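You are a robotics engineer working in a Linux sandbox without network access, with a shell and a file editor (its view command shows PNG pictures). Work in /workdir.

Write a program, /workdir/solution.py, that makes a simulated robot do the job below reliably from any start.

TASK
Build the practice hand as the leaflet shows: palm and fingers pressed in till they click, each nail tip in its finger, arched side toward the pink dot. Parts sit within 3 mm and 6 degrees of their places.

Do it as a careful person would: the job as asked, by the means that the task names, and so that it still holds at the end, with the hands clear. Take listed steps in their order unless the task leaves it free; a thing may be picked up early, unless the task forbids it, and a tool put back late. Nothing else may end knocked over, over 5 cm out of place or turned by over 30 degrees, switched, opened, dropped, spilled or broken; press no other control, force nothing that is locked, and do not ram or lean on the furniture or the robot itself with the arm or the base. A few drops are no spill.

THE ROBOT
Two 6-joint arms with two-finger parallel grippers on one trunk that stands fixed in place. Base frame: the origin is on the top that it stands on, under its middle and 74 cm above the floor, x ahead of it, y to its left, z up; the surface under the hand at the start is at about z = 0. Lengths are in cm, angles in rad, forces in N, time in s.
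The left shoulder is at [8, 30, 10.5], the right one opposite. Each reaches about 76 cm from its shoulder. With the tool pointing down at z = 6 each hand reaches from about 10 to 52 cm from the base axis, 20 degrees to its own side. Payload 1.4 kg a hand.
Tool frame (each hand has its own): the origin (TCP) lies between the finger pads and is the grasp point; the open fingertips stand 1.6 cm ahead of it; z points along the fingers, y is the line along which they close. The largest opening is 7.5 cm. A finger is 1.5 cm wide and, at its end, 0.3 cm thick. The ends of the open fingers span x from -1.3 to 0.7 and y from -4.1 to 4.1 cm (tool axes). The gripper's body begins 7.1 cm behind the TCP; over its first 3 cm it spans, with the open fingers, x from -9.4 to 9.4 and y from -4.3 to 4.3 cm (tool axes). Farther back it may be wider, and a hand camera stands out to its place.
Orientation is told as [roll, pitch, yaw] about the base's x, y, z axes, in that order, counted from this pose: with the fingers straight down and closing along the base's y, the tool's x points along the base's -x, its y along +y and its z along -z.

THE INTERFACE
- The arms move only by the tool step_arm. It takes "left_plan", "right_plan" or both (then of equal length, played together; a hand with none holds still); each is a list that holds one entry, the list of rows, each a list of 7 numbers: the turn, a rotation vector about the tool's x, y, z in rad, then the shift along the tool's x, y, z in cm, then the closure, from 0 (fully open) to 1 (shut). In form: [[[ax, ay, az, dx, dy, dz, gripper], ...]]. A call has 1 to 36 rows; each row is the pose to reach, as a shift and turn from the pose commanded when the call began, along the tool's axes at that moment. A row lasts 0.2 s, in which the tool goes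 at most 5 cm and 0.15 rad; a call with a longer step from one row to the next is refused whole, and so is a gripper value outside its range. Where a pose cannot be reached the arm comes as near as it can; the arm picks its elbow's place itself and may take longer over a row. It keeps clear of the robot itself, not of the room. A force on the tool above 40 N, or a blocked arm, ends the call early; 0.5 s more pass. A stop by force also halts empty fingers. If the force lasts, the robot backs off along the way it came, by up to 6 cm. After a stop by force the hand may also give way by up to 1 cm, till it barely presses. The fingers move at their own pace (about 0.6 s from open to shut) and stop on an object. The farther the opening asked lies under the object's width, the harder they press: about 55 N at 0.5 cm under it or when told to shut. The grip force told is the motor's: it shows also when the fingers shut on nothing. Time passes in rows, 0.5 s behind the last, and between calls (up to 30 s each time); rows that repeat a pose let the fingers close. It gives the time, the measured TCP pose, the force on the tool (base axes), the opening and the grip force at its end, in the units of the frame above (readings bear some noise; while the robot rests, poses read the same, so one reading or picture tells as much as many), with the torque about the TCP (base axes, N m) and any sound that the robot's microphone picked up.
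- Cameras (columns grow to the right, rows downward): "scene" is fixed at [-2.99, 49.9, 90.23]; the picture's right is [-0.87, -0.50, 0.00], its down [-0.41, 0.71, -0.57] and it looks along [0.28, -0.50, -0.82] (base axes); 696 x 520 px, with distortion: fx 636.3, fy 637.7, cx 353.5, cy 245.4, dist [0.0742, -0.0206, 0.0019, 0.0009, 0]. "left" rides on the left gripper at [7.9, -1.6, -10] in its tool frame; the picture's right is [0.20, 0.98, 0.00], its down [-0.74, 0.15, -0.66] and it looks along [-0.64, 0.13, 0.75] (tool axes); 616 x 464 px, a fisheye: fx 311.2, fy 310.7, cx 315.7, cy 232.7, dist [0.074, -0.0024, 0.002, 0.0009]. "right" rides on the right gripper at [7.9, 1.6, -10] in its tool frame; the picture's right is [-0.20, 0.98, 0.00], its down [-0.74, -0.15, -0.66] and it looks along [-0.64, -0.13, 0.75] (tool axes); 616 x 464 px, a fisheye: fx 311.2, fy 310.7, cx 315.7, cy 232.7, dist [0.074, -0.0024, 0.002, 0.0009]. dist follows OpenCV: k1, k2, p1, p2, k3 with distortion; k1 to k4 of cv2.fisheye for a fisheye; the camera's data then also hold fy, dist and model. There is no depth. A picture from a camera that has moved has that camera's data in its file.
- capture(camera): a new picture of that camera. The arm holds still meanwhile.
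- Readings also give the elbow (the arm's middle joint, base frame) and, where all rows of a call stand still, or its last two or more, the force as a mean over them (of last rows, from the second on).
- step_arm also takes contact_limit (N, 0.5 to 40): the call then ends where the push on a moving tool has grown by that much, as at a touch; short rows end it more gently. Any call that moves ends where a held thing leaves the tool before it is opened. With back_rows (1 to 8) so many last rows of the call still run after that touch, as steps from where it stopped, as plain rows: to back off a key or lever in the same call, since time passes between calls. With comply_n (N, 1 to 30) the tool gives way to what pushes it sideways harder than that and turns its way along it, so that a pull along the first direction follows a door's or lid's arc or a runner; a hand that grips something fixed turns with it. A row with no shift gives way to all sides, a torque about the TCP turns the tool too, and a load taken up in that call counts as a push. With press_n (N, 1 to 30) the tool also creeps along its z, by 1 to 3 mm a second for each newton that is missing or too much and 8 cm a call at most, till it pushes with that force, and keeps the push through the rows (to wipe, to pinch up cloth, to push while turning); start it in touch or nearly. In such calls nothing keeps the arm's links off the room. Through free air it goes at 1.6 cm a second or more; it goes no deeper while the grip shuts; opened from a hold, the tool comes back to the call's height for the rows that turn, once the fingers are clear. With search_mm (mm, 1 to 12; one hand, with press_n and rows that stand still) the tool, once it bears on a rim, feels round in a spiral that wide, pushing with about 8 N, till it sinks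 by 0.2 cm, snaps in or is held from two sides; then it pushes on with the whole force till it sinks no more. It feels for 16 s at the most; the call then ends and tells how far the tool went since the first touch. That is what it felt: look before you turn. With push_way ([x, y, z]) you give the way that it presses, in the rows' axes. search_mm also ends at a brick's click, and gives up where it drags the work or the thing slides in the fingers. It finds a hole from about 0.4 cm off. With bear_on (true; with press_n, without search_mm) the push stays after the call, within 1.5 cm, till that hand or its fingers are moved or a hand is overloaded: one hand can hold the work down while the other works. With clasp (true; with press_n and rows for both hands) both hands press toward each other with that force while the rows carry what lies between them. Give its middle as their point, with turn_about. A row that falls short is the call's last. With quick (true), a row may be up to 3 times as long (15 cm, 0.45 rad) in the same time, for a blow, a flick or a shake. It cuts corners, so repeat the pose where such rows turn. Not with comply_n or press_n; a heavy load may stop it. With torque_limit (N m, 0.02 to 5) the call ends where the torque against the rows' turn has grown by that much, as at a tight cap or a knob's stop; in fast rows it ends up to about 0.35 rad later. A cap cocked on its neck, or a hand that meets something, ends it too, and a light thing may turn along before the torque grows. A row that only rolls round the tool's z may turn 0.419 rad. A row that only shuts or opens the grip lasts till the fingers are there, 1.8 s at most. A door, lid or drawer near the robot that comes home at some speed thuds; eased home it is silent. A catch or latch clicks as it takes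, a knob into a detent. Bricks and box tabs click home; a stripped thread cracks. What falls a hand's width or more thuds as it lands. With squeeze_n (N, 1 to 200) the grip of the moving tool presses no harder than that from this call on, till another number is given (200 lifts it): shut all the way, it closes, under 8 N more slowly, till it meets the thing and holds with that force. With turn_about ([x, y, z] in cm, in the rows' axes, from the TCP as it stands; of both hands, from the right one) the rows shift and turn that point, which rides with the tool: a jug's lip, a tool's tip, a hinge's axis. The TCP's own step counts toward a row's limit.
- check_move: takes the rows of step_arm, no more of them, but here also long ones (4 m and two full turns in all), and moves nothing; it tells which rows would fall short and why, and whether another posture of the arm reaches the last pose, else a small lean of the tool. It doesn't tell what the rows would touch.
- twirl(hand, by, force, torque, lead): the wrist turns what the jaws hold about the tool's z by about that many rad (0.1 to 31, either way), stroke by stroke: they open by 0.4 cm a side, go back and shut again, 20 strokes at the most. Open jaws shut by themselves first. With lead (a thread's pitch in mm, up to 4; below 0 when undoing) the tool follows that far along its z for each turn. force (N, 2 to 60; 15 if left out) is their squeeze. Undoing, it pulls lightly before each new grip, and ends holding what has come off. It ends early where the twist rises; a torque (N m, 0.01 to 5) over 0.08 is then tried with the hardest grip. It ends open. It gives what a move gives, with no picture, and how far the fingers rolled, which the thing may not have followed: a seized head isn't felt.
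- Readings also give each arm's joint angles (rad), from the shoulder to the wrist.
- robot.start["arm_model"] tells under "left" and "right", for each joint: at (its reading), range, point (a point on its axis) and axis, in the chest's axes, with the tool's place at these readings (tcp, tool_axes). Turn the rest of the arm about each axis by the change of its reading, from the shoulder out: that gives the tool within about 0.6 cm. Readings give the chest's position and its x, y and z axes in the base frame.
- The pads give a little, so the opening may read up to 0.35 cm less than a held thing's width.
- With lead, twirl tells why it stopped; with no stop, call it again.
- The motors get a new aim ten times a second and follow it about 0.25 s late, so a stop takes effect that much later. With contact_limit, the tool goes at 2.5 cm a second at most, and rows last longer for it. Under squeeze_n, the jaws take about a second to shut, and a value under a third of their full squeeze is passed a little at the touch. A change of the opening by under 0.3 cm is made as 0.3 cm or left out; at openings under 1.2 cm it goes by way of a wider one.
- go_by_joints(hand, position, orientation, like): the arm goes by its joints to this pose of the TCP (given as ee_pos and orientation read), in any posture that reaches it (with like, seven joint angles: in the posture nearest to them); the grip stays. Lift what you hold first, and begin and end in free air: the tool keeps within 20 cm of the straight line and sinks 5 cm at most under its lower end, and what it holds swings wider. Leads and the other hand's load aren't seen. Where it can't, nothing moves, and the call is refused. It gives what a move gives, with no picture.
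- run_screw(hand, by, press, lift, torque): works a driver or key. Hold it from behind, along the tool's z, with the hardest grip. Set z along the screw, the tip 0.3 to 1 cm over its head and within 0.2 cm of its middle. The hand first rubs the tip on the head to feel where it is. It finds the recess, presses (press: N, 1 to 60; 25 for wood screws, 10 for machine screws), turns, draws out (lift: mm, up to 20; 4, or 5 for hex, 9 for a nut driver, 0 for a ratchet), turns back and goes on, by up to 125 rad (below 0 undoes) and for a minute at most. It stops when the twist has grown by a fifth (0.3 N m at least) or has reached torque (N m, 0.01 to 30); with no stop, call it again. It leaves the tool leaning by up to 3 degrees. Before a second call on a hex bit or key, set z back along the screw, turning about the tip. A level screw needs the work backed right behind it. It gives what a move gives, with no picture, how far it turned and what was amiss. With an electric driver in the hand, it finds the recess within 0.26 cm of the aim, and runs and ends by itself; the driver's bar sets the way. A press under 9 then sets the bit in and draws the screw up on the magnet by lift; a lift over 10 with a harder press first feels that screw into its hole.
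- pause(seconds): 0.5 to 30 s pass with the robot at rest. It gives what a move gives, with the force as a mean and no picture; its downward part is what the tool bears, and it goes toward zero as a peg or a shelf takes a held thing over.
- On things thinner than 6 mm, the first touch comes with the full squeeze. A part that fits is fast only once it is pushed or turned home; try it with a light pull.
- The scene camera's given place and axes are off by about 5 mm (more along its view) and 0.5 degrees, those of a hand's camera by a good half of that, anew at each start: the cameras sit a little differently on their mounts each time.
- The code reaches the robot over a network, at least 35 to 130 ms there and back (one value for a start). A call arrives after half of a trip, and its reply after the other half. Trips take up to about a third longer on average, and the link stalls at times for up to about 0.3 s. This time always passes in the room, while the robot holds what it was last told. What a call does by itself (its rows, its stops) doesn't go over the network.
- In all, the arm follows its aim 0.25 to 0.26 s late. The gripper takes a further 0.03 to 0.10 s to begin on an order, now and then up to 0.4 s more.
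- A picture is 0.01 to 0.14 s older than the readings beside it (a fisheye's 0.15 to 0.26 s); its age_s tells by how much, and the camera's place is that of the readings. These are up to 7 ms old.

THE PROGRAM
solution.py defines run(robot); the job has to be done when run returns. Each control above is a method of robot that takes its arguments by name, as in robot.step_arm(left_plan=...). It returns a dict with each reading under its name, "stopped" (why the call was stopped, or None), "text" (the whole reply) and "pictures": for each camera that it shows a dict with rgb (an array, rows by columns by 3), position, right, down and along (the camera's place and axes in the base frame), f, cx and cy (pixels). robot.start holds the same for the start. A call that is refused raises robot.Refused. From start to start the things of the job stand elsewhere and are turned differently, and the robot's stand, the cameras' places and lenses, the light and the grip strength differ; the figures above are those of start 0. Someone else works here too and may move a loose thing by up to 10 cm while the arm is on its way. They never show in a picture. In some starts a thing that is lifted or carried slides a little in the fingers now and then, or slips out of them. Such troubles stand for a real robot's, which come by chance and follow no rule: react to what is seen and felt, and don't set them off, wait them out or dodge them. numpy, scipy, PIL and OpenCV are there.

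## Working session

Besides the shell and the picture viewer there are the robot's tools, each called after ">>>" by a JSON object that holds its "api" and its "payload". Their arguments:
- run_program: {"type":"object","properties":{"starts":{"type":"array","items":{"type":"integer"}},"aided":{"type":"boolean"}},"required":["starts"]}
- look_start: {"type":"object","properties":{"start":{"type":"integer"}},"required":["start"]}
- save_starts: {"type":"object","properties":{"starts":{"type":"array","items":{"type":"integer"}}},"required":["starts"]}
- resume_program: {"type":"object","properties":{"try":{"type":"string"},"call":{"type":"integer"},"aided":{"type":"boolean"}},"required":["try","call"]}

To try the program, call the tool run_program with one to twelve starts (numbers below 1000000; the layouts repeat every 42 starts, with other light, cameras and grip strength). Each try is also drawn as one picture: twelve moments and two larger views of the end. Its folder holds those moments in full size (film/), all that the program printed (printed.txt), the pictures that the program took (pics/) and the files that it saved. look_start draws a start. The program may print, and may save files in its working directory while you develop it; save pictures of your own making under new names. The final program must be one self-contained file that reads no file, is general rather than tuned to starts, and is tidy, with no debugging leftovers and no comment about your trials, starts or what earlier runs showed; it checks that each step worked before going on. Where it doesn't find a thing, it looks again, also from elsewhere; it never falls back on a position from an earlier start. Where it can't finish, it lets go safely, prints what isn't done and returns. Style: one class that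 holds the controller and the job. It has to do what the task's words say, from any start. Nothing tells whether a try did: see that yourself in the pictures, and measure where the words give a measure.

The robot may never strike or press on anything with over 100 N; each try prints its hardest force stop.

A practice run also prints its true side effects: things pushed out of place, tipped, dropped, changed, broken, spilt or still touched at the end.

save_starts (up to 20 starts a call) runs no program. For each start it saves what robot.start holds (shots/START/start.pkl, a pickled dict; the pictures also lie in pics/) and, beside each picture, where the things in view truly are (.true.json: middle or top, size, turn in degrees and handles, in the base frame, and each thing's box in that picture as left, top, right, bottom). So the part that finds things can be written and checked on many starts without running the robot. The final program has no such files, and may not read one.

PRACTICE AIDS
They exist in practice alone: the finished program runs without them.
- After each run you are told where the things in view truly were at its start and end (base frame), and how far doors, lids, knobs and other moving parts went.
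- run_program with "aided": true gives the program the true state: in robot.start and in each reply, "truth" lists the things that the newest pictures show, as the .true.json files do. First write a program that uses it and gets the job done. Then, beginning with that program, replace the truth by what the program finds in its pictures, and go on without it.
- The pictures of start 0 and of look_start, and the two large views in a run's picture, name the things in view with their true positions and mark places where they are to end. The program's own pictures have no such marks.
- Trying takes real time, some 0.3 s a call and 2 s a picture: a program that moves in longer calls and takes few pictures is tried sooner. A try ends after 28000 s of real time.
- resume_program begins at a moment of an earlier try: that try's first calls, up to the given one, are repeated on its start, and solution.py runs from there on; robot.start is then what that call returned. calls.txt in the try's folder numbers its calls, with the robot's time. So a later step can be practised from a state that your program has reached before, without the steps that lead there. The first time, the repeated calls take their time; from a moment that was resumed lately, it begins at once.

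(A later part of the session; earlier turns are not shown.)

```bash
cd /workdir/dev; cat p50_control.py
```

```text
# ---------------------------------------------------------------- the robot and its job

# What an arm's readings leave out, joint by joint: a fixed offset, give under torque, slack and a
# rest that changes with posture; then the shift and turn of its base. Means and deviations.
ARM_ERROR = np.array([[0] * 6, [1, 1, 0.5, 3, 5, 1], [-2.2, 0, 0, -0.2, 0, -1], [0] * 6, [0] * 6]) / 1000
ARM_DOUBT = np.array([[20, 25, 30, 35, 35, 35], [0.5, 0.5, 0.5, 1.5, 2, 1], [0.8] * 6, [1.5, 1.5, 1.5, 3, 3, 3],
                      [800, 800, 800, 15, 15, 15]]) / 1000
FRICTION_LAG = np.array([[5, 5, 5, 7, 7, 10], [0, 1.7, 1.9, 7, 7, 0]]) / 1000  # rad unloaded, and per N m
PICTURE_DOUBT = np.array([0.012] * 3 + [0.002] * 3)
HANDOVER_COST, TRIES = 2.5, 18
GRIP_FORCES, TOP_FORCES, LONGEST_LEAD = (10, 15, 19, 23, 27), (15, 20, 24, 28, 32, 36), 24.0
UNSEATED = np.diag(np.square([0.05, 0.05, 0.2, 0.05, 0.05, 0.05]))
SLIGHT = np.diag(np.square([0.1, 0.1, 0.02, 0.01, 0.01, 0.02]))


class Trouble(Exception):
    """A step went wrong, and is to be tried again; a grave one counts as several tries."""

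    def __init__(self, text, weight=1):
        super().__init__(text)
        self.weight = weight


class HandBuilder:
    """Drives both arms, keeps an estimate of where everything is, and builds the practice hand."""

    def __init__(self, robot):
        self.robot, self.rng = robot, np.random.default_rng(0)
        self.spread = np.zeros((0, 0))  # covariance of all that is estimated
        self.arms, self.things, self.cameras = {}, {}, {}
        for hand in SIDE:
            arm = SimpleNamespace(name=hand, error=ARM_ERROR.copy(), slot=self.new_slot(ARM_DOUBT.ravel()),
                                  q=None, aim=None, closure=0.0, opening=FULL_OPENING, held=None, hold=None,
                                  synced=False, friction=np.outer([-1, 1], np.ones(6)), lead=np.zeros(6))
            self.arms[hand] = arm
            self.cameras[hand] = self.new_body(hand, None, arm, nominal_mount(hand), [0.25] * 3 + [0.004] * 3)
        for name, shape in KINDS.items():
            self.things[name] = self.new_body(name, shape)
        for name, (rack, T) in RACKED.items():
            self.put(self.things[name], self.things[rack], T, IN_SEAT)
        self.unseen = [LOW_THINGS, LEAFLET_ZONE, *CORNER_WALLS]  # what may stand in the way, for all that is known
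        self.shunned = []  # hands and tool poses at which something went wrong
        self.sounds, self.fit = [], None
        self.lenses = robot.start["pictures"]
        self.gains = {name: np.ones(3) for name in self.cameras}
        self.read(robot.start)

    # ------------------------------------------------------------ the estimate

    def new_slot(self, doubt):
        size = len(self.spread)
        self.spread = np.pad(self.spread, (0, len(doubt)))
        self.spread[size:, size:] = np.diag(np.square(doubt))
        return slice(size, size + len(doubt))

    def new_body(self, name, kind, parent=None, T=None, doubt=(0,) * 6):
        """Something with a pose T on its parent (a body, an arm or the table); None while it isn't found."""
        return SimpleNamespace(name=name, kind=kind, parent=parent, T=T, slot=self.new_slot(doubt),
                               sure=False, merit=0.0, home=False, maybe_seated=False, last=np.array([32.0, 0, 0]))

    def put(self, body, parent, T, doubt):
        """Sets a body anew; its doubt is six deviations or a covariance, in its own frame."""
        body.parent, body.T = parent, T
        self.spread[body.slot] = self.spread[:, body.slot] = 0
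        self.loosen(body, doubt)

    def loosen(self, body, doubt):
        self.spread[body.slot, body.slot] += doubt if np.ndim(doubt) == 2 else np.diag(np.square(doubt))

    def lay(self, body, T, far, turned, rolled=0.01):
        """Sets a body on the table, unsure by `far` along it, `turned` about the upright, `rolled` about its own z."""
        into = np.kron(np.eye(2), T[:3, :3].T)
        doubt = into @ np.diag(np.square([far, far, 0.015, 0.004, 0.004, turned])) @ into.T
        doubt[5, 5] += rolled ** 2
        self.put(body, None, T, doubt)

    def lose(self, thing):
        thing.last = self.where(thing)[:3, 3]
        thing.parent, thing.T, thing.sure, thing.home = None, None, False, False

    def is_arm(self, body):
        return any(body is arm for arm in self.arms.values())

    def other(self, arm):
        return self.arms[OTHER[arm.name]]

    @staticmethod
    def error_terms(arm, q, lag):
        ones = np.ones_like(q)
        return np.stack([ones, weight_torque(arm.name, q) - STIFFNESS * lag, ones * np.tanh(lag / 0.004), ones], -2)

    def true_joints(self, arm, q, lag=0.0):
        return q + (self.error_terms(arm, q, lag) * arm.error[:4]).sum(-2)

    @staticmethod
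    def base_error(arm):
        base = shift(*shoulder(arm.name))
        return base @ nudge(arm.error[4]) @ inv(base)

    def tool_pose(self, arm, q, lag=0.0):
        return self.base_error(arm) @ fk(arm.name, self.true_joints(arm, q, lag))

    def joints_for(self, arm, T, lag=0.0):
        """The joint readings at which the tool truly stands at T."""
        q = ik(arm.name, inv(self.base_error(arm)) @ T)
        return q - (self.error_terms(arm, q - arm.error[0], lag) * arm.error[:4]).sum(-2)

    def where(self, body):
        if body is None:
            return np.eye(4)
        if self.is_arm(body):
            return self.tool_pose(body, body.q, body.aim - body.q)
        return self.where(body.parent) @ body.T

    def sway(self, body):
        """How a body moves in the base frame with each estimated number."""
        if body is None:
            return np.zeros((6, len(self.spread)))
        if self.is_arm(body):
            rates, lag = self.sway(None), body.aim - body.q
            joints = jacobian(body.name, self.true_joints(body, body.q, lag), np.zeros(3))
            rates[:, body.slot] = np.hstack([joints * term for term in self.error_terms(body, body.q, lag)]
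                                            + [adjoint(shift(*shoulder(body.name)))])
            return rates
        rates = self.sway(body.parent)
        rates[:, body.slot] += adjoint(self.where(body))
        return rates

    def relative_sway(self, body, reference):
        return adjoint(inv(self.where(body))) @ (self.sway(body) - self.sway(reference))

    def correct(self, change):
        for arm in self.arms.values():
            arm.error = arm.error + change[arm.slot].reshape(5, 6)
        for body in [*self.cameras.values(), *self.things.values()]:
            if body.T is not None:
                body.T = body.T @ nudge(change[body.slot])

    def found(self):
        return [thing for thing in self.things.values() if self.is_found(thing)]

    def is_found(self, body):
        return body is None or self.is_arm(body) or (body.T is not None and self.is_found(body.parent))

    # ------------------------------------------------------------ seeing

    def capture(self, name):
        return self.develop(name, self.robot.capture(camera=name)["pictures"][name])

    def develop(self, name, pic):
        soft = cv2.GaussianBlur(pic["rgb"].astype(np.float32), (0, 0), 0.6)
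        return dict(pic, name=name, soft=soft * self.gains[name].astype(np.float32))

    def stage(self, pic):
        """Lists in a picture all that is expected in it, in the camera's frame."""
        into = inv(self.where(self.cameras[pic["name"]]))
        shapes = [(arm, gripper_mesh(arm.opening)) for arm in self.arms.values()]
        shapes += [(thing, thing.kind.mesh) for thing in self.found()]
        pic["items"] = [SimpleNamespace(body=body, mesh=mesh, T=into @ self.where(body), pic=pic)
                        for body, mesh in shapes]
        balls = [self.arm_balls(arm, arm.q)[JAW_BALLS:] for arm in self.arms.values() if arm.name != pic["name"]]
        pic["balls"] = carried(into, np.vstack(balls + [filled(FIXTURES[:2])]))
        return pic["items"]

    def match(self, pics, bodies, moved_by=None):
        """Fits bodies to pictures that were taken as the robot now stands; the estimate stays as it is."""
        items = [item for pic in pics for item in self.stage(pic) if any(item.body is body for body in bodies)
                 and in_picture(pic, project(pic, app(item.T, item.mesh.corners[::3]))).any()]
        fit = SimpleNamespace(items=items, change=np.zeros(len(self.spread)), gained=0.0, strain=0.0)
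        if items:
            A = np.vstack([self.relative_sway(item.body, self.cameras[item.pic["name"]]) for item in items])
            shared = self.spread @ A.T
            spread = A @ shared + np.diag(np.tile(PICTURE_DOUBT ** 2, len(items)))
            expected = np.zeros(len(A)) if moved_by is None else -A @ moved_by
            motions, weight = fit_items(items, expected, spread)
            pull = np.linalg.solve(spread, motions - expected)
            fit.change, fit.strain = shared @ pull - (0 if moved_by is None else moved_by), pull @ (motions - expected)
            fit.gained = shared @ np.linalg.solve(np.eye(len(A)) + weight @ spread, weight) @ shared.T
        return fit

    def accept(self, fit):
        self.correct(fit.change)
        self.spread = self.spread - fit.gained
        self.spread = (self.spread + self.spread.T) / 2

    # ------------------------------------------------------------ free space

    def arm_balls(self, arm, q, openings=None):
        gripper = gripper_balls(arm.name, *(openings or [arm.opening]))
        q, base = self.true_joints(arm, q), self.base_error(arm)
        links = link_balls(arm.name, q)
        links[..., :3] = links[..., :3] @ base[:3, :3].T + base[:3, 3]
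        return np.concatenate([carried(base @ fk(arm.name, q), gripper), links], -2)

    def rides_on(self, body, carrier):
        return body is carrier or (body is not None and not self.is_arm(body) and self.rides_on(body.parent, carrier))

    def obstacles(self, arm, ignore=()):
        things = [t for t in self.found() if not self.rides_on(t, arm) and not any(t is i for i in ignore)]
        return FIXTURES + self.unseen + [s for thing in things for s in placed(thing.kind.prisms, self.where(thing))]

    def room(self, arm, q, ignore=(), openings=None, partner=None):
        """The gap that postures leave to the table, the things, the other arm and the arm's own upper part."""
        other = self.other(arm)
        jaws, body, upper, fore = np.split(self.arm_balls(arm, q, openings), [-LINK_BALLS - BODY_BALLS, -LINK_BALLS, 4 - LINK_BALLS], -2)
        if arm.held is not None and not any(arm.held is i for i in ignore):
            jaws = np.concatenate([carried(self.tool_pose(arm, q) @ arm.held.T, arm.held.kind.balls), jaws], -2)
        hand = np.concatenate([jaws[..., ::3, :], body], -2)[..., None, :]
        upper = np.concatenate([upper, fore[..., :1, :]], -2)[..., None, :, :]
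        own = (norm(hand[..., :3] - upper[..., :3]) - hand[..., 3] - upper[..., 3]).min((-1, -2))
        balls = np.concatenate([jaws, np.concatenate([body, fore], -2) + [0, 0, 0, 0.7]], -2)
        partner = self.arm_balls(other, other.q) if partner is None else partner
        return np.min([gap_to_table(balls), gap_to_prisms(balls, self.obstacles(arm, ignore), 3.0),
                       gap_to_balls(balls, partner, 3.0), own], 0)

    # ------------------------------------------------------------ moving

    def read(self, reply):
        self.reply = reply
        self.sounds += re.findall("snap|pop|thud", str(reply.get("heard")))
        for hand, arm in self.arms.items():
            R = Rotation.from_euler("xyz", reply[hand + "_orientation"]).as_matrix() @ DOWN
            q, arm.opening = ik(hand, pose(R, reply[hand + "_ee_pos"])), reply[hand + "_grip_width"]
            if arm.q is not None:
                keep, rest = np.exp(-max(norm(q - arm.q) - 0.004, 0) / 0.8), np.arange(18, 24) + arm.slot.start
                arm.error[3] *= keep
                self.spread[rest] *= keep
                self.spread[:, rest] *= keep
                self.spread[rest, rest] += (1 - keep ** 2) * ARM_DOUBT[3] ** 2
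            arm.q = q
            if not arm.synced:
                arm.aim, arm.lead = q, np.zeros(6)
        return reply

    def sync(self, arm):
        """Gives the arm its present pose as its aim, so that later rows count from a known pose."""
        T = fk(arm.name, arm.q)
        try:
            reply = self.robot.go_by_joints(hand=arm.name, position=T[:3, 3].tolist(),
                                            orientation=Rotation.from_matrix(T[:3, :3] @ DOWN).as_euler("xyz").tolist())
        except self.robot.Refused:
            return
        arm.aim, arm.synced = arm.q, not reply["stopped"]
        self.read(reply)

    def play(self, aims, **options):
        """Sends rows of joint aims, by hand; tells whether all of them were played."""
        for hand in aims:
            if not self.arms[hand].synced:
                self.sync(self.arms[hand])
        aims = {hand: self.short_rows(self.arms[hand], rows) for hand, rows in aims.items()}
        count = max(len(rows) for rows in aims.values())
        for first in range(0, count, 36):
            plans = {}
            for hand, rows in aims.items():
                arm = self.arms[hand]
                rows = rows[np.minimum(np.arange(first, min(first + 36, count)), len(rows) - 1)]
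                steps = twist(inv(fk(hand, arm.aim)) @ fk(hand, rows))
                plans[hand + "_plan"] = [np.c_[steps[:, 3:], steps[:, :3], np.full(len(rows), arm.closure)].tolist()]
                arm.aim = rows[-1]
            reply = self.robot.step_arm(**plans, **options)
            whole = not reply["stopped"] and not any(re.search("out of reach|leant on", key) and hand in key
                                                     for key in reply for hand in aims)
            for hand in aims:
                self.arms[hand].synced &= whole
            self.read(reply)
            self.check_holds()
            if not whole:
                return False
        return True

    def check_holds(self):
        for arm in self.arms.values():
            part, stopped = arm.held, str(self.reply["stopped"])
            if part is not None and (arm.opening < max(arm.hold.width - 0.9, arm.hold.width / 2 - 0.15) or ("left the tool" in stopped and f"({arm.name} " in stopped)):
                arm.held = arm.hold = None
                if part.parent is arm:
                    self.lose(part)
                    raise Trouble(f"the {part.name} slipped out of the {arm.name} hand")

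    @staticmethod
    def short_rows(arm, rows):
        """Splits the rows that would step too far."""
        rows = np.vstack([arm.aim, rows])
        T = fk(arm.name, rows)
        steps = twist(inv(T[:-1]) @ T[1:])
        sizes = np.maximum(norm(steps[:, :3]) / 4.9, norm(steps[:, 3:]) / 0.147)
        parts = np.where(sizes < 1, 1, np.ceil(1.3 * sizes)).astype(int)
        return np.vstack([np.linspace(a, b, n + 1)[1:] for a, b, n in zip(rows, rows[1:], parts)])

    @staticmethod
    def paced(arm, way, pace):
        """Rows along a way through joint space, easing in and out; at pace 1 they are nearly the longest allowed."""
        way = np.vstack([way[:1]] + [between(a, b, 0.02) for a, b in zip(way, way[1:])])
        T = fk(arm.name, way)
        steps = twist(inv(T[:-1]) @ T[1:])
        costs = np.max([norm(steps[:, :3]) / 4.2, norm(steps[:, 3:]) / 0.125, abs(np.diff(way, axis=0)).max(1) / 0.16], 0)
        marks = np.r_[0, np.cumsum(costs + 1e-9)]
        count = int(np.ceil(marks[-1] / pace)) + 2
        speeds = np.minimum(np.minimum(np.arange(1, count + 1), np.arange(count, 0, -1)) * 0.5, 1)
        speeds[[0, -1]] = 0.35
        at = np.cumsum(speeds) / speeds.sum() * marks[-1]
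        return np.stack([np.interp(at, marks, joint) for joint in way.T], -1)

    @staticmethod
    def lags(arm, q):
        """How far friction holds each joint back on its way down and on its way up."""
        return arm.friction * (FRICTION_LAG[0] + FRICTION_LAG[1] * abs(weight_torque(arm.name, q)))

    def led(self, arm, rows):
        """Aims that run ahead of the wanted joint angles by what friction holds each joint back."""
        aims, last = [], arm.q
        arm.lead = np.clip(arm.aim - arm.q, *self.lags(arm, arm.q))
        for q in rows:
            arm.lead = np.clip(arm.lead + 6 * (q - last), *self.lags(arm, q))
            aims.append(q + arm.lead)
            last = q
        return aims

    def follow(self, ways, pace=1.0, hold=2, learn=True):
        """Takes arms from where they are along ways through joint space; if hindered, they back off."""
        aims, moving, tracks = {}, {}, {}
        for hand, way in ways.items():
            arm = self.arms[hand]
            if not arm.synced:
                self.sync(arm)
            way = np.vstack([arm.q, way])
            moving[hand], tracks[hand] = way[-1] - way[-2], self.paced(arm, way, pace)
            rows = self.led(arm, tracks[hand])
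            aims[hand] = rows + rows[-1:] * hold
        whole = self.play(aims)
        for hand in () if whole else ways:
            reached = norm(tracks[hand] - self.arms[hand].q).argmin()
            self.play({hand: tracks[hand][reached::-1][:int(5 / pace)]})
        for hand in ways if whole and learn else ():
            arm = self.arms[hand]
            seen = np.clip(abs(arm.friction) * (arm.aim - arm.q) / self.lags(arm, arm.q), 0.3, 2)
            for friction, share, sign in zip(arm.friction, seen, (-1, 1)):
                friction += 0.2 * (sign * share - friction) * (sign * moving[hand] > 0.03)
        return whole

    def rest_postures(self, arm):
        s = SIDE[arm.name]
        return np.array([[yaw * s, q2, q3, q4, 0, 0] for yaw in (0.5, 0, -0.5)
                         for q2, q3, q4 in ((-0.5, 1.6, 1.0), (0.0, 1.1, 1.2))])

    def route(self, arm, goal):
        ends = self.tool_pose(arm, np.array([arm.q, goal]))
        exits = self.joints_for(arm, np.vstack([shift(0, 0, up) @ ends @ shift(0, 0, -back)
                                                for up, back in ((0, 4), (0, 8), (4, 0), (8, 0), (5, 5))]))
        vias = np.vstack([exits[margin(exits) > 0.05], self.rest_postures(arm)])
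        return find_route(arm.q, goal, lambda q: self.room(arm, q), vias, self.rng)

    def park(self, arm):
        rest = self.rest_postures(arm)[0]
        if abs(arm.q - rest).max() > 0.05:
            way, other = self.route(arm, rest), self.other(arm)
            if way is None and other.held is None:
                clear = self.route(other, self.rest_postures(other)[0])
                way = clear and self.follow({other.name: clear}) and self.route(arm, rest)
            if not way or not self.follow({arm.name: way}, hold=0, learn=False):
                raise Trouble(f"the {arm.name} arm can't go to its rest")

    def travel(self, arm, goal, onward=()):
        """Takes an arm to a posture; the other makes way if it stands near that or the onward postures."""
        other = self.other(arm)
        if margin(goal) < -0.01 or self.room(arm, goal, partner=NOBODY) < -0.1:
            raise Trouble(f"no room for the {arm.name} arm")
        balls = self.arm_balls(arm, np.vstack([goal, *onward]))
        if other.held is None and gap_to_balls(balls, self.arm_balls(other, other.q)).min() < 2.5:
            self.park(other)
        way = self.route(arm, goal)
        if way is None and other.held is None:
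            self.park(other)
            way = self.route(arm, goal)
        if way is None:
            raise Trouble(f"no free way for the {arm.name} arm")
        if not self.follow({arm.name: way}):
            raise Trouble(f"the {arm.name} arm was stopped: {self.reply['stopped']}")

    def line(self, arm, *corners):
        """Joint angles that take the tool straight from pose to pose, beginning where it is."""
        poses = [self.where(arm)]
        for corner in corners:
            start, step = poses[-1], twist(inv(poses[-1]) @ corner)
            count = 1 + int(norm(step[:3]) / 0.5 + norm(step[3:]) / 0.05)
            poses += list(start @ nudge(np.linspace(0, 1, count + 1)[1:, None] * step))
        return np.clip(self.joints_for(arm, np.array(poses[1:])), LOW, HIGH)

    def glide(self, arm, *corners, pace=0.2):
        if not self.follow({arm.name: self.line(arm, *corners)}, pace, learn=False):
            raise Trouble(f"the {arm.name} arm didn't get all the way")

    def ready_jaws(self, arm, opening):
        """Opens or shuts empty jaws where they meet nothing."""
        if abs(opening - arm.opening) > 0.2:
            if self.room(arm, arm.q, openings=list(np.linspace(arm.opening, opening, 4))) < 0.8:
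                self.park(arm)
            self.set_jaws(arm, opening)

    def set_jaws(self, arm, opening):
        arm.closure = float(np.clip(1 - opening / FULL_OPENING, 0, 1))
        self.play({arm.name: [arm.aim] * 2})
```

```bash
cd /workdir/dev; cat p57_find.py p60_plan.py
```

```text
    # ------------------------------------------------------------ finding

    def hidden(self, pic, points):
        """Pixels of points, and which of them are out of sight."""
        into = inv(self.where(self.cameras[pic["name"]]))
        balls = [self.arm_balls(arm, arm.q)[:JAW_BALLS if arm.name == pic["name"] else None] for arm in self.arms.values()]
        balls += [carried(self.where(thing), thing.kind.balls) for thing in self.found()] + [filled(FIXTURES[:6])]
        balls = carried(into, np.vstack(balls) + [0, 0, 0, 0.35]).astype(np.float32)
        local = app(into, points).astype(np.float32)
        pixels = project(pic, local)
        hidden = ~in_picture(pic, pixels) | (local[:, 2] < 1)
        for k in np.array_split(np.flatnonzero(~hidden), 20):
            hidden[k] = behind_balls(local[k], balls)
        return pixels, hidden

    def lay_found(self, thing, T, far, turned):
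        self.lay(thing, T, far, turned, 2.5 * turned if hasattr(thing.kind, "slot") else 0.01)

    def toward_dot(self, pic, T):
        """Turns a pose of the stand to where its pink dot shows; None if it doesn't."""
        poses = T @ pose(rz(np.radians(range(0, 360, 3))))
        points = app(inv(self.where(self.cameras[pic["name"]])) @ poses, oval(0.5, 0.9, 1.37, 0, -4.42, 8))
        pink = likeness(sample(pic["soft"], project(pic, points)), PINK).mean(1)
        return poses[pink.argmax()] if pink.max() > 0.4 else None

    def search(self, pic, things, near=None):
        """Looks for things on the table in a picture, all over it or within 14 cm of a point.

        Earlier finds vie with the new ones, unless the picture shows their place from near by.
        """
        self.snapshot([pic], things, near, None)  # DEV
        eye, shape = self.where(self.cameras[pic["name"]])[:3, 3], (len(TABLE_X), len(TABLE_Y))
        before = [thing.T if thing.parent is None else None for thing in things]
        for thing in things:
            thing.T, thing.sure = None, False

        def out_of_sight(points):
            pixels, hidden = self.hidden(pic, points)
            return pixels, hidden | (norm(points - eye) > 2 * eye[2]) | (near is not None and norm(points - near) > 14)

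        pixels, hidden = out_of_sight(np.stack(grid(TABLE_X, TABLE_Y, [0.0]), -1))
        colours, finds = sample(pic["soft"], pixels.reshape(*shape, 2)), []
        for thing, last in zip(things, before):
            if last is not None and (near is None or out_of_sight(app(last, thing.kind.balls[:, :3]))[1].mean() > 0.3):
                finds.append((thing.merit * (near is None), 1.0, thing, last))
            signs = (evidence(colours, thing.kind.tone) * ~hidden.reshape(shape)).astype(np.float32)
            tried = candidates(signs, thing.kind, eye)
            for score, T in [(score, self.toward_dot(pic, T)) for score, T in tried[:3]] if thing.name == "stand" else tried:
                if T is not None:
                    self.lay_found(thing, T, 0.3, 0.12)
                    shown = self.family(thing)
                    fit = self.match([pic], shown)
                    quality = np.mean([self.quality(fit, thing), self.quality(fit, *shown)])
                    finds.append((score + 2 * quality, quality, thing, T @ nudge(fit.change[thing.slot])))
            thing.T = None
        for merit, quality, thing, T in sorted(finds, key=lambda find: -find[0]):
            taken = [s for other in self.found() for s in placed(other.kind.prisms, self.where(other))]
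            if thing.T is None and quality > 0.58 and gap_to_prisms(carried(T, thing.kind.balls), taken) > -0.4:
                self.lay_found(thing, T, 0.4, 0.05)
                thing.merit = merit
        self.searched(pic, things, finds)  # DEV

    def search_leaflet(self, pic):
        """The leaflet is a printed sheet that leans back from an edge with bare table before it."""
        light, green = np.log(pic["soft"].mean(-1) + 15), greenness(pic["soft"])
        printed = cv2.blur((abs(cv2.GaussianBlur(light, (0, 0), 2.5) - light) > 0.1).astype(np.float32), (31, 31))
        signs = np.dstack([(1 - green) * np.clip(15 * printed - 0.3, -0.3, 1) - green, green]).astype(np.float32)
        x, up = grid(np.linspace(-20, 20, 7), [0.8, 4, 9, 15])
        sheet = np.c_[x, np.outer(up, [np.sin(0.47), np.cos(0.47)])]
        border = np.vstack([np.c_[np.linspace(-21, 21, 12), np.full(12, -1.0), np.zeros(12)],
                            [[x, y, 0] for x in (-22.5, 22.5) for y in (0, 1, 2)]])
        into, best = inv(self.where(self.cameras[pic["name"]])), np.array([54, 0, -np.pi / 2])
        for spans, counts in (([21, 45, 0.9], (29, 37, 25)), ([2, 4, 0.1], (11, 11, 11))):
            places = best + np.stack(grid(*[np.linspace(-span, span, n) for span, n in zip(spans, counts)]), -1)
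            poses, scores = pose(rz(places[:, 2]), places * [1, 1, 0]), 0
            for layer, points in enumerate((sheet, border)):
                pixels = project(pic, app(into @ poses, points))
                scores = scores + (sample(signs, pixels)[..., layer] * in_picture(pic, pixels)).mean(1)
            best = places[scores.argmax()]
        return scores.max(), poses[scores.argmax()]

    def find_leaflet(self):
        best = (0.0, shift(54, -15, 0) @ pose(rz(-np.pi / 2)))
        for arm in [self.arms["right"], self.arms["left"]] * 2:
            points = app(best[1], np.stack(grid([-23, -10, 10, 23], [0], [0, 10]), -1))
            if self.watch(arm, points, (32, 48), (0.3, 0.9), prefer=lambda ways: -ways @ best[1][:3, 1]):
                self.settle()
                pic = self.capture(arm.name)
                best = max(best, self.search_leaflet(pic), key=lambda find: find[0])
                self.leaflet_seen(pic, best)  # DEV
            self.park(arm)
            if best[0] > 1.6:
                break
        if best[0] > 1.2:
            self.lay(self.things["leaflet"], best[1], 1.0, 0.04)
            self.unseen = [s for s in self.unseen if s is not LEAFLET_ZONE]

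    def look_at(self, points, reach, dips, ignore=(), prefer=None):
        """A picture of some points by the nearest free hand that can see them; None if none can."""
        for arm in sorted(self.arms.values(), key=lambda arm: norm(points.mean(0) - shoulder(arm.name))):
            if arm.held is None:
                self.park(self.other(arm))
                self.ready_jaws(arm, max(arm.opening, 3.0))
                if self.watch(arm, points, reach, dips, ignore, prefer=prefer):
                    self.settle()
                    return self.capture(arm.name)
        return None

    def hunt(self, things, first):
        """Looks over the table from one place after another, beginning near a point, till things are found."""
        spots = sorted(np.stack(grid([14.0, 34, 54], [-36.0, -12, 12, 36], [0]), -1), key=lambda spot: norm(spot - first))
        for spot in [first * [1, 1, 0]] + spots * 2:
            missing = [thing for thing in things if thing.T is None]
            pic = missing and self.look_at(spot + oval(10, 10, 0, count=8), (26, 36), (0.8, 1.5))
            missing += [t for t in self.found() if t.parent is None and not t.sure and t.kind.tone != GREY
                        and any(t.kind.tone == lost.kind.tone for lost in missing)]
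            for group in ([t for t in missing if not t.kind.holds], [t for t in missing if t.kind.holds]):
                if pic and group:
                    self.search(pic, group)

    def locate(self, part):
        """Makes sure of a part's place from near by, and hunts for it if it isn't there."""
        def there(pic):
            return (self.is_found(part) and (part is root or self.recognise([pic], root, self.family(root), SLIGHT))
                    and self.recognise([pic], part, self.family(part), SLIGHT))

        for attempt in range(6):
            root = part.parent or part
            if not self.is_found(root):
                self.hunt([root], root.last)
            if not self.is_found(root):
                break
            root.last = self.where(root)[:3, 3]
            pic = self.look_at(app(self.where(part), part.kind.balls[:, :3]), (16, 24 + 3 * attempt),
                               (0.6, 1.4) if part is root else (0.35, 0.8), self.family(part))
            if pic is None:
                continue
            if part is root or not there(pic):
                twins = [t for t in self.found() if t.parent is None and t is not root and hasattr(t.kind, "slot")]
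                self.search(pic, [root] + twins * hasattr(root.kind, "slot"), root.last)
                if not there(pic):
                    if attempt >= 2 and part is not root and self.is_found(part):
                        self.lose(part)
                    continue
            root.sure = True
            return
        raise Trouble(f"the {part.name} wasn't found", 5)

    def calibrate_arm(self, arm):
        """Learns an arm's errors by looking at the stand from several sides."""
        stand, sides = self.things["stand"], []
        for _ in range(9):
            points = app(self.where(stand), np.vstack([oval(6, 6, 1, count=8), [[0, 0, 7], [0, -4.4, 1.5]]]))
            if len(sides) < 5 and self.watch(arm, points, (20, 30), (0.5, 1.4), [stand], prefer=lambda ways: 2 * np.min(
                    [norm(ways - side) for side in sides or [-Z]], 0)):
                self.settle()
                pic = self.capture(arm.name)
                fit = self.match([pic], [stand])
                self.correct(fit.change)
                again = self.match([pic], [stand], fit.change)
                print('   cal', arm.name, '%.2f %.0f' % (self.quality(again, stand), again.strain))  # DEV
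                if self.quality(again, stand) > 0.55:
                    self.accept(again)
                    sides.append(unit(self.where(self.cameras[arm.name])[:3, 3] - points.mean(0)))
                else:
                    self.correct(-fit.change)
        self.park(arm)

    def survey(self):
        """Calibrates the cameras and the arms, and finds all the things."""
        for hand in SIDE:
            self.balance(self.develop(hand, self.lenses[hand]))
        self.follow({hand: np.vstack([self.line(arm, shift(-3, 0, 5) @ self.where(arm)), self.rest_postures(arm)[0]])
                     for hand, arm in self.arms.items()})
        self.calibrate_cameras()
        stand = self.things["stand"]
        self.hunt([stand], np.array([32.0, 8, 0]))
        if stand.T is None:
            raise Trouble("the stand wasn't found")
        self.lay(stand, stand.T, 2.5, 0.08)
        self.unseen = [LOW_THINGS, LEAFLET_ZONE, *placed([BACK_WALL], stand.T)]
        for arm in self.arms.values():
            self.park(self.other(arm))
            self.calibrate_arm(arm)
        stand.sure = True
        self.find_leaflet()
        self.hunt([thing for thing in self.things.values() if thing.parent is None and thing.name != "leaflet"], stand.T[:3, 3])
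        self.unseen = [s for s in self.unseen if s is not LOW_THINGS]

    # ------------------------------------------------------------ choosing grips

    @staticmethod
    def pushing(arm, q, point, force):
        """How far the aims have to lie beyond the joints for the tool to bear on a point with a force (N)."""
        _, points, axes = chain(arm.name, q)
        return (np.cross(axes, point[..., None, :] - points) * force).sum(-1) / 100 / STIFFNESS

    def compliance(self, arm, q, point):
        """How far the aim has to run ahead for each newton of downward push (cm)."""
        return 100 * (self.pushing(arm, q, point, Z) ** 2 * STIFFNESS).sum(-1)

    def passing_costs(self, arm, tools, holds, ignore, care=0.1):
        """For each hold: how awkward its row of tool poses is for an arm; infinite if one can't be reached."""
        q = self.joints_for(arm, tools)
        slack, costs = margin(q).min(-1), np.full(len(q), np.inf)
        spans, other = np.array([(hold.opening, hold.width) for hold in holds]), self.other(arm)
        parked = self.arm_balls(other, self.rest_postures(other)[0])[-LINK_BALLS:] + [0, 0, 0, 1.0]
        for span in np.unique(spans[slack > 0.04], axis=0):
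            k = np.flatnonzero((slack > 0.04) & (spans == span).all(1))
            gaps = self.room(arm, q[k], ignore, list(set(span)), parked).min(-1)
            costs[k] = np.where(gaps > 0.02, 0.05 / slack[k] + care / (abs(gaps) + 0.06), np.inf)
        for T in [T for shunner, T in self.shunned if shunner is arm]:
            apart = inv(T) @ tools
            costs += 1.5 * np.exp(-norm(apart[..., :3, 3]) ** 2 / 25 - 5 * (3 - np.trace(apart[..., :3, :3], 0, -2, -1))).max(-1)
        return costs

    def pick_costs(self, arm, part, holds, T=None):
        tools = (self.where(part) if T is None else T) @ np.array([hold.T for hold in holds])
        tools = np.stack([tools @ shift(0, 0, -4), tools @ shift(0, 0, -1.5), tools, shift(0, 0, 2.5) @ tools], 1)
        return self.passing_costs(arm, tools, holds, [part]) + [hold.cost for hold in holds]

    def seat_pose(self, part):
        return self.where(self.things[SEATS[part.name].base]) @ SEATS[part.name].T

    def place_costs(self, arm, part, holds):
        """The cost of seating a part with each hold (rows) in each of its like turns (columns)."""
        place, seat, costs = SEATS[part.name], self.seat_pose(part), []
        for turned in part.kind.turns:
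            held = turned @ np.array([hold.T for hold in holds])
            way = [1.5 * place.aside + 2.3 * Z, 0.6 * place.aside + 1.2 * Z, -0.3 * Y, (0.3 - 2.5 * place.lean) * Y]
            tools = seat @ np.stack([held, held @ shift(0, 0, -1.5), held @ shift(0, 0, -3.5)]
                                    + [shift(*point + place.depth * Z) @ held for point in way], 1)
            cost = self.passing_costs(arm, tools, holds, [part], 0.25) + 0.8 * np.arccos(np.clip(-held[:, 2, 2], -1, 1)) ** 2
            if place.clicks:
                q = self.joints_for(arm, tools[:, 0])
                cost += self.press_costs(arm, q, seat[:3, 3])
            costs.append(cost)
        return np.transpose(costs)

    def press_costs(self, arm, q, point):
        return (6 * np.maximum(-margin(q + self.pushing(arm, q, point, -30 * Z)), 0)
                + 4 * np.maximum(self.compliance(arm, q, point) - 0.45, 0))

    def push_costs(self, arm, part, pushes):
        tools = self.where(part) @ np.array([push.T for push in pushes])
        costs = 2 * self.press_costs(arm, self.joints_for(arm, tools), app(self.where(part), pushes[0].point))
        tools = np.stack([tools @ shift(0, 0, -4), shift(0, 0, -HOVER) @ tools], 1)
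        return costs + self.passing_costs(arm, tools, pushes, [part], 0.25) + [push.cost for push in pushes]

    def resting_place(self, arm, part, hold):
        """A pose on the table, clear of other things, in which a held part can be let go and is best taken again."""
        count = 2000
        rests = np.array([rest @ turned for rest in part.kind.rests for turned in part.kind.turns])
        places = pose(rz(self.rng.uniform(-np.pi, np.pi, count)), self.rng.uniform([18, -35, 0], [48, 35, 0], (count, 3)))
        places = places @ rests[self.rng.integers(len(rests), size=count)]
        places = places @ pose(rz(self.rng.uniform(-0.4, 0.4, count) * (len(part.kind.rests) == 8)))
        clear = gap_to_prisms(carried(places, part.kind.balls), self.obstacles(arm, [part]), 8.0)
        places, clear = places[clear > 2], clear[clear > 2]
        tools = places @ hold.T
        tools = np.stack([shift(0, 0, 4) @ tools, tools, tools @ shift(0, 0, -4)], 1)
        costs = self.passing_costs(arm, tools, [hold] * len(places), [part]) - 0.2 * clear + 0.03 * norm(places[:, :3, 3] - OPEN_TABLE)
        return min(places[self.shortlist(costs, 6)], key=lambda T: self.choose_pick(part, T).cost, default=None)

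    def choose_pick(self, part, T=None):
        """The arm and the hold to take a part with, if any; it is handed over where no hold does for both ends."""
        holds, choices = part.kind.holds, []
        picks = {hand: self.pick_costs(arm, part, holds, T) for hand, arm in self.arms.items()}
        for hand, arm in self.arms.items():
            k = np.flatnonzero(np.isfinite(picks[hand]))
            if len(k):
                costs = picks[hand][k] + np.minimum(self.place_costs(arm, part, [holds[i] for i in k]).min(1), 100)
                choices.append((costs.min(), arm, holds[k[costs.argmin()]]))
        if choices and min(choice[0] for choice in choices) > HANDOVER_COST + 1.5:
            for hand, arm in self.arms.items():
                passing = self.plan_handover(arm, part, holds, picks[hand])
                if passing:
                    choices.append((passing.cost, arm, passing.given))
        cost, arm, hold = min(choices, key=lambda choice: choice[0], default=(np.inf, None, None))
        return SimpleNamespace(cost=cost, arm=arm, hold=hold)

    def shortlist(self, costs, count):
        order = np.argsort(costs + self.rng.uniform(0, 1, len(costs)))[:count]
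        return order[np.isfinite(costs[order])]

    def pair_costs(self, arm, holds, others):
        """How tight it gets for each hold of an arm (rows) beside each hold of the other arm (columns)."""
        a, b = (np.array([carried(hold.T, gripper_balls(hand, hold.opening, hold.width)) for hold in some])
                for hand, some in ((arm.name, holds), (OTHER[arm.name], others)))
        for balls in (a, b):
            balls[:, -BODY_BALLS:, 3] += 0.5
        gaps = np.array([(cdist(balls[:, :3], b[..., :3].reshape(-1, 3)) - balls[:, 3:]).min(0) for balls in a])
        gaps = (gaps.reshape(len(a), len(b), -1) - b[..., 3]).min(-1)
        return np.where(gaps > 0.45, HANDOVER_COST + 0.5 / np.maximum(gaps - 0.25, 0.2), np.inf)

    def plan_handover(self, giver, part, holds, costs):
        """Two holds that leave each other room, and a place in the air where both arms reach them.

        The taker's hold either serves for seating the part, or for giving it back to a hold that does.
        """
        taker, takes = self.other(giver), part.kind.holds
        own = np.array([hold.cost for hold in takes])
        onward, back = (self.place_costs(arm, part, takes).min(1) + own for arm in (taker, giver))
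        gives, taken, best = self.shortlist(costs, 45), self.shortlist(onward, 45), self.shortlist(back, 30)
        returned = {}
        if len(best):
            spare = self.rng.permutation(len(takes))[:110]
            via = self.pair_costs(taker, [takes[j] for j in spare], [takes[j] for j in best]) + back[best] + own[spare, None]
            returned = {j: takes[best[row.argmin()]] for j, row in zip(spare, via) if row.min() < onward[j]}
            onward[spare] = np.minimum(onward[spare], via.min(1))
            taken = np.union1d(taken, spare)
        if not len(gives) or not len(taken):
            return None
        pairs = costs[gives, None] + self.pair_costs(giver, [holds[i] for i in gives], [takes[j] for j in taken]) + onward[taken]
        for _ in range(25):
            i, j = np.unravel_index(pairs.argmin(), pairs.shape)
            if not np.isfinite(pairs[i, j]):
                break
            given, take = holds[gives[i]], takes[taken[j]]
            place = self.meeting_place(giver, part, given, take)
            if place is not None and taken[j] in returned and self.meeting_place(taker, part, take, returned[taken[j]]) is None:
                pairs[:, j] = np.inf
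            elif place is not None:
                return SimpleNamespace(cost=pairs[i, j], given=given, taken=take, place=place)
            pairs[:, j] += 0.3
            pairs[i, j] = np.inf
        return None

    def meeting_place(self, giver, part, given, taken):
        taker, back = self.other(giver), np.array([np.eye(4), shift(0, 0, -5)])

        def reach(places):
            give, take = (self.joints_for(arm, places[:, None] @ hold.T @ back) for arm, hold in ((giver, given), (taker, taken)))
            return give, take, np.minimum(margin(give), margin(take)).min(1)

        low, high = np.array([[20, -15, 14], [42, 18, 36]])
        places = pose(Rotation.random(3000, self.rng).as_matrix(), self.rng.uniform(low, high, (3000, 3)))
        places = places[np.argsort(-reach(places)[2])[:50]]
        near = places[:, None] @ nudge(self.rng.normal(0, [3, 3, 3, 0.2, 0.2, 0.2], (1500, 6))).reshape(50, 30, 4, 4)
        near[..., :3, 3] = np.clip(near[..., :3, 3], low, high)
        places = np.vstack([places, near[np.arange(50), reach(near.reshape(-1, 4, 4))[2].reshape(50, 30).argmax(1)]])
        give, take, slack = reach(places)
        k = np.flatnonzero(slack > 0.12)
        if not len(k):
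            return None
        a, b = self.arm_balls(giver, give[k, 0])[:, JAW_BALLS:, None], self.arm_balls(taker, take[k, 0])[:, None, -LINK_BALLS:]
        c, d = self.arm_balls(taker, take[k, 0])[:, JAW_BALLS:, None], self.arm_balls(giver, give[k, 0])[:, None, -LINK_BALLS:]
        gaps = np.min([(norm(a[..., :3] - b[..., :3]) - a[..., 3] - b[..., 3]).min((1, 2)),
                       (norm(c[..., :3] - d[..., :3]) - c[..., 3] - d[..., 3]).min((1, 2)),
                       self.room(giver, give[k], [part], None, NOBODY).min(1),
                       self.room(taker, take[k], [part], None, NOBODY).min(1),
                       gap_to_prisms(np.c_[places[k, :3, 3], np.full(len(k), 8.0)][:, None], self.obstacles(giver, [part]))], 0)
        merit = np.where(gaps > 2.5, np.minimum(slack[k], 0.4) - 0.01 * places[k, 2, 3], -np.inf)
        return places[k[merit.argmax()]] if np.isfinite(merit.max()) else None

    def shoves(self, part, count=500):
        """Pushes along the table that keep a part clear of other things: where they touch, their strokes, its poses."""
        T = self.where(part)
        skin = app(T, cloud(part.kind.mesh, part.kind.tone)[::3]) * [1, 1, 0]
        middle, size = skin.mean(0), 0.7 * norm(skin.std(0))
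        heading, aside, length = self.rng.uniform([-np.pi, 0.1, 2.5], [np.pi, 0.9, 9], (count, 3)).T
        along, across = np.moveaxis(skin @ rz(heading), -1, 0)[:2]
        line = across.min(1) + aside * np.ptp(across, axis=1)
        touches = skin[(along + 100 * (abs(across - line[:, None]) > 0.3)).argmin(1)]
        strokes = rz(heading)[:, :, 0] * length[:, None]
        places, yaws, poses = np.tile(middle, (count, 1)), np.zeros(count), []
        for _ in range(8):
            lever, step = (rz(yaws) @ (touches - middle)[..., None])[..., 0], strokes / 8
            slide = (size ** 2 * step + lever * (lever * step).sum(1)[:, None]) / (size ** 2 + norm(lever)[:, None] ** 2)
            places, yaws = places + slide, yaws + np.cross(lever, slide)[:, 2] / size ** 2
            poses.append(pose(rz(yaws), places) @ shift(*-middle) @ T)
        poses = np.stack(poses, 1)
        solids = self.obstacles(self.arms["left"], [part])
        gaps = gap_to_prisms(carried(poses, part.kind.balls), solids)
        least = min(gap_to_prisms(carried(T, part.kind.balls), solids) - 0.1, 1.2)
        merit = np.minimum(gaps[:, -1], 4) - 0.1 * norm(places - OPEN_TABLE) + self.rng.uniform(0, 3, count)
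        k = np.argsort(-merit)
        k = k[(gaps[k].min(1) > least) & (abs(yaws[k]) < 1.3)]
        return touches[k], strokes[k], poses[k]

    def plan_shove(self, part):
        """A push with shut jaws that should leave a part where it can be taken, or nearer to that."""
        T, plans = self.where(part), []
        for touch, stroke, poses in zip(*self.shoves(part)):
            lean = np.c_[self.rng.uniform(-0.6, 0.6, (150, 2)), np.zeros(150)]
            R = rexp(lean) @ rz(self.rng.uniform(-np.pi, np.pi, 150)) @ DOWN
            tools = pose(R, touch + 0.6 * Z - R @ [0.05, 0, 1.46])
            tools = tools[gap_to_prisms(carried(shift(*-unit(stroke)) @ tools, gripper_balls("left", 0)),
                                        placed(part.kind.prisms, T)) > 0.1]
            starts, ends = shift(*-1.8 * unit(stroke)) @ tools, shift(*stroke) @ tools
            rows = np.stack([starts @ shift(0, 0, -4), starts, (starts + ends) / 2, ends, shift(0, 0, 4) @ ends], 1)
            holds = [SimpleNamespace(T=inv(T) @ start, opening=0.0, width=0.0) for start in starts]
            costs = {hand: self.passing_costs(arm, rows, holds, [part]) for hand, arm in self.arms.items()}
            hand = min(costs, key=lambda hand: costs[hand].min(initial=np.inf))
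            if np.isfinite(costs[hand]).any():
                picks = [min(self.pick_costs(arm, part, part.kind.holds, after).min() for arm in self.arms.values())
                         for after in poses[[4, 7]]]
                cost = costs[hand].min() + np.minimum(picks, 8).sum() + 0.3 * norm(poses[-1, :3, 3] - OPEN_TABLE)
                plans.append(SimpleNamespace(cost=cost, arm=self.arms[hand],
                                             hold=holds[costs[hand].argmin()], stroke=stroke + 1.8 * unit(stroke), after=poses[-1]))
            if len(plans) == 20:
                break
        return min(plans, key=lambda plan: plan.cost, default=None)
```

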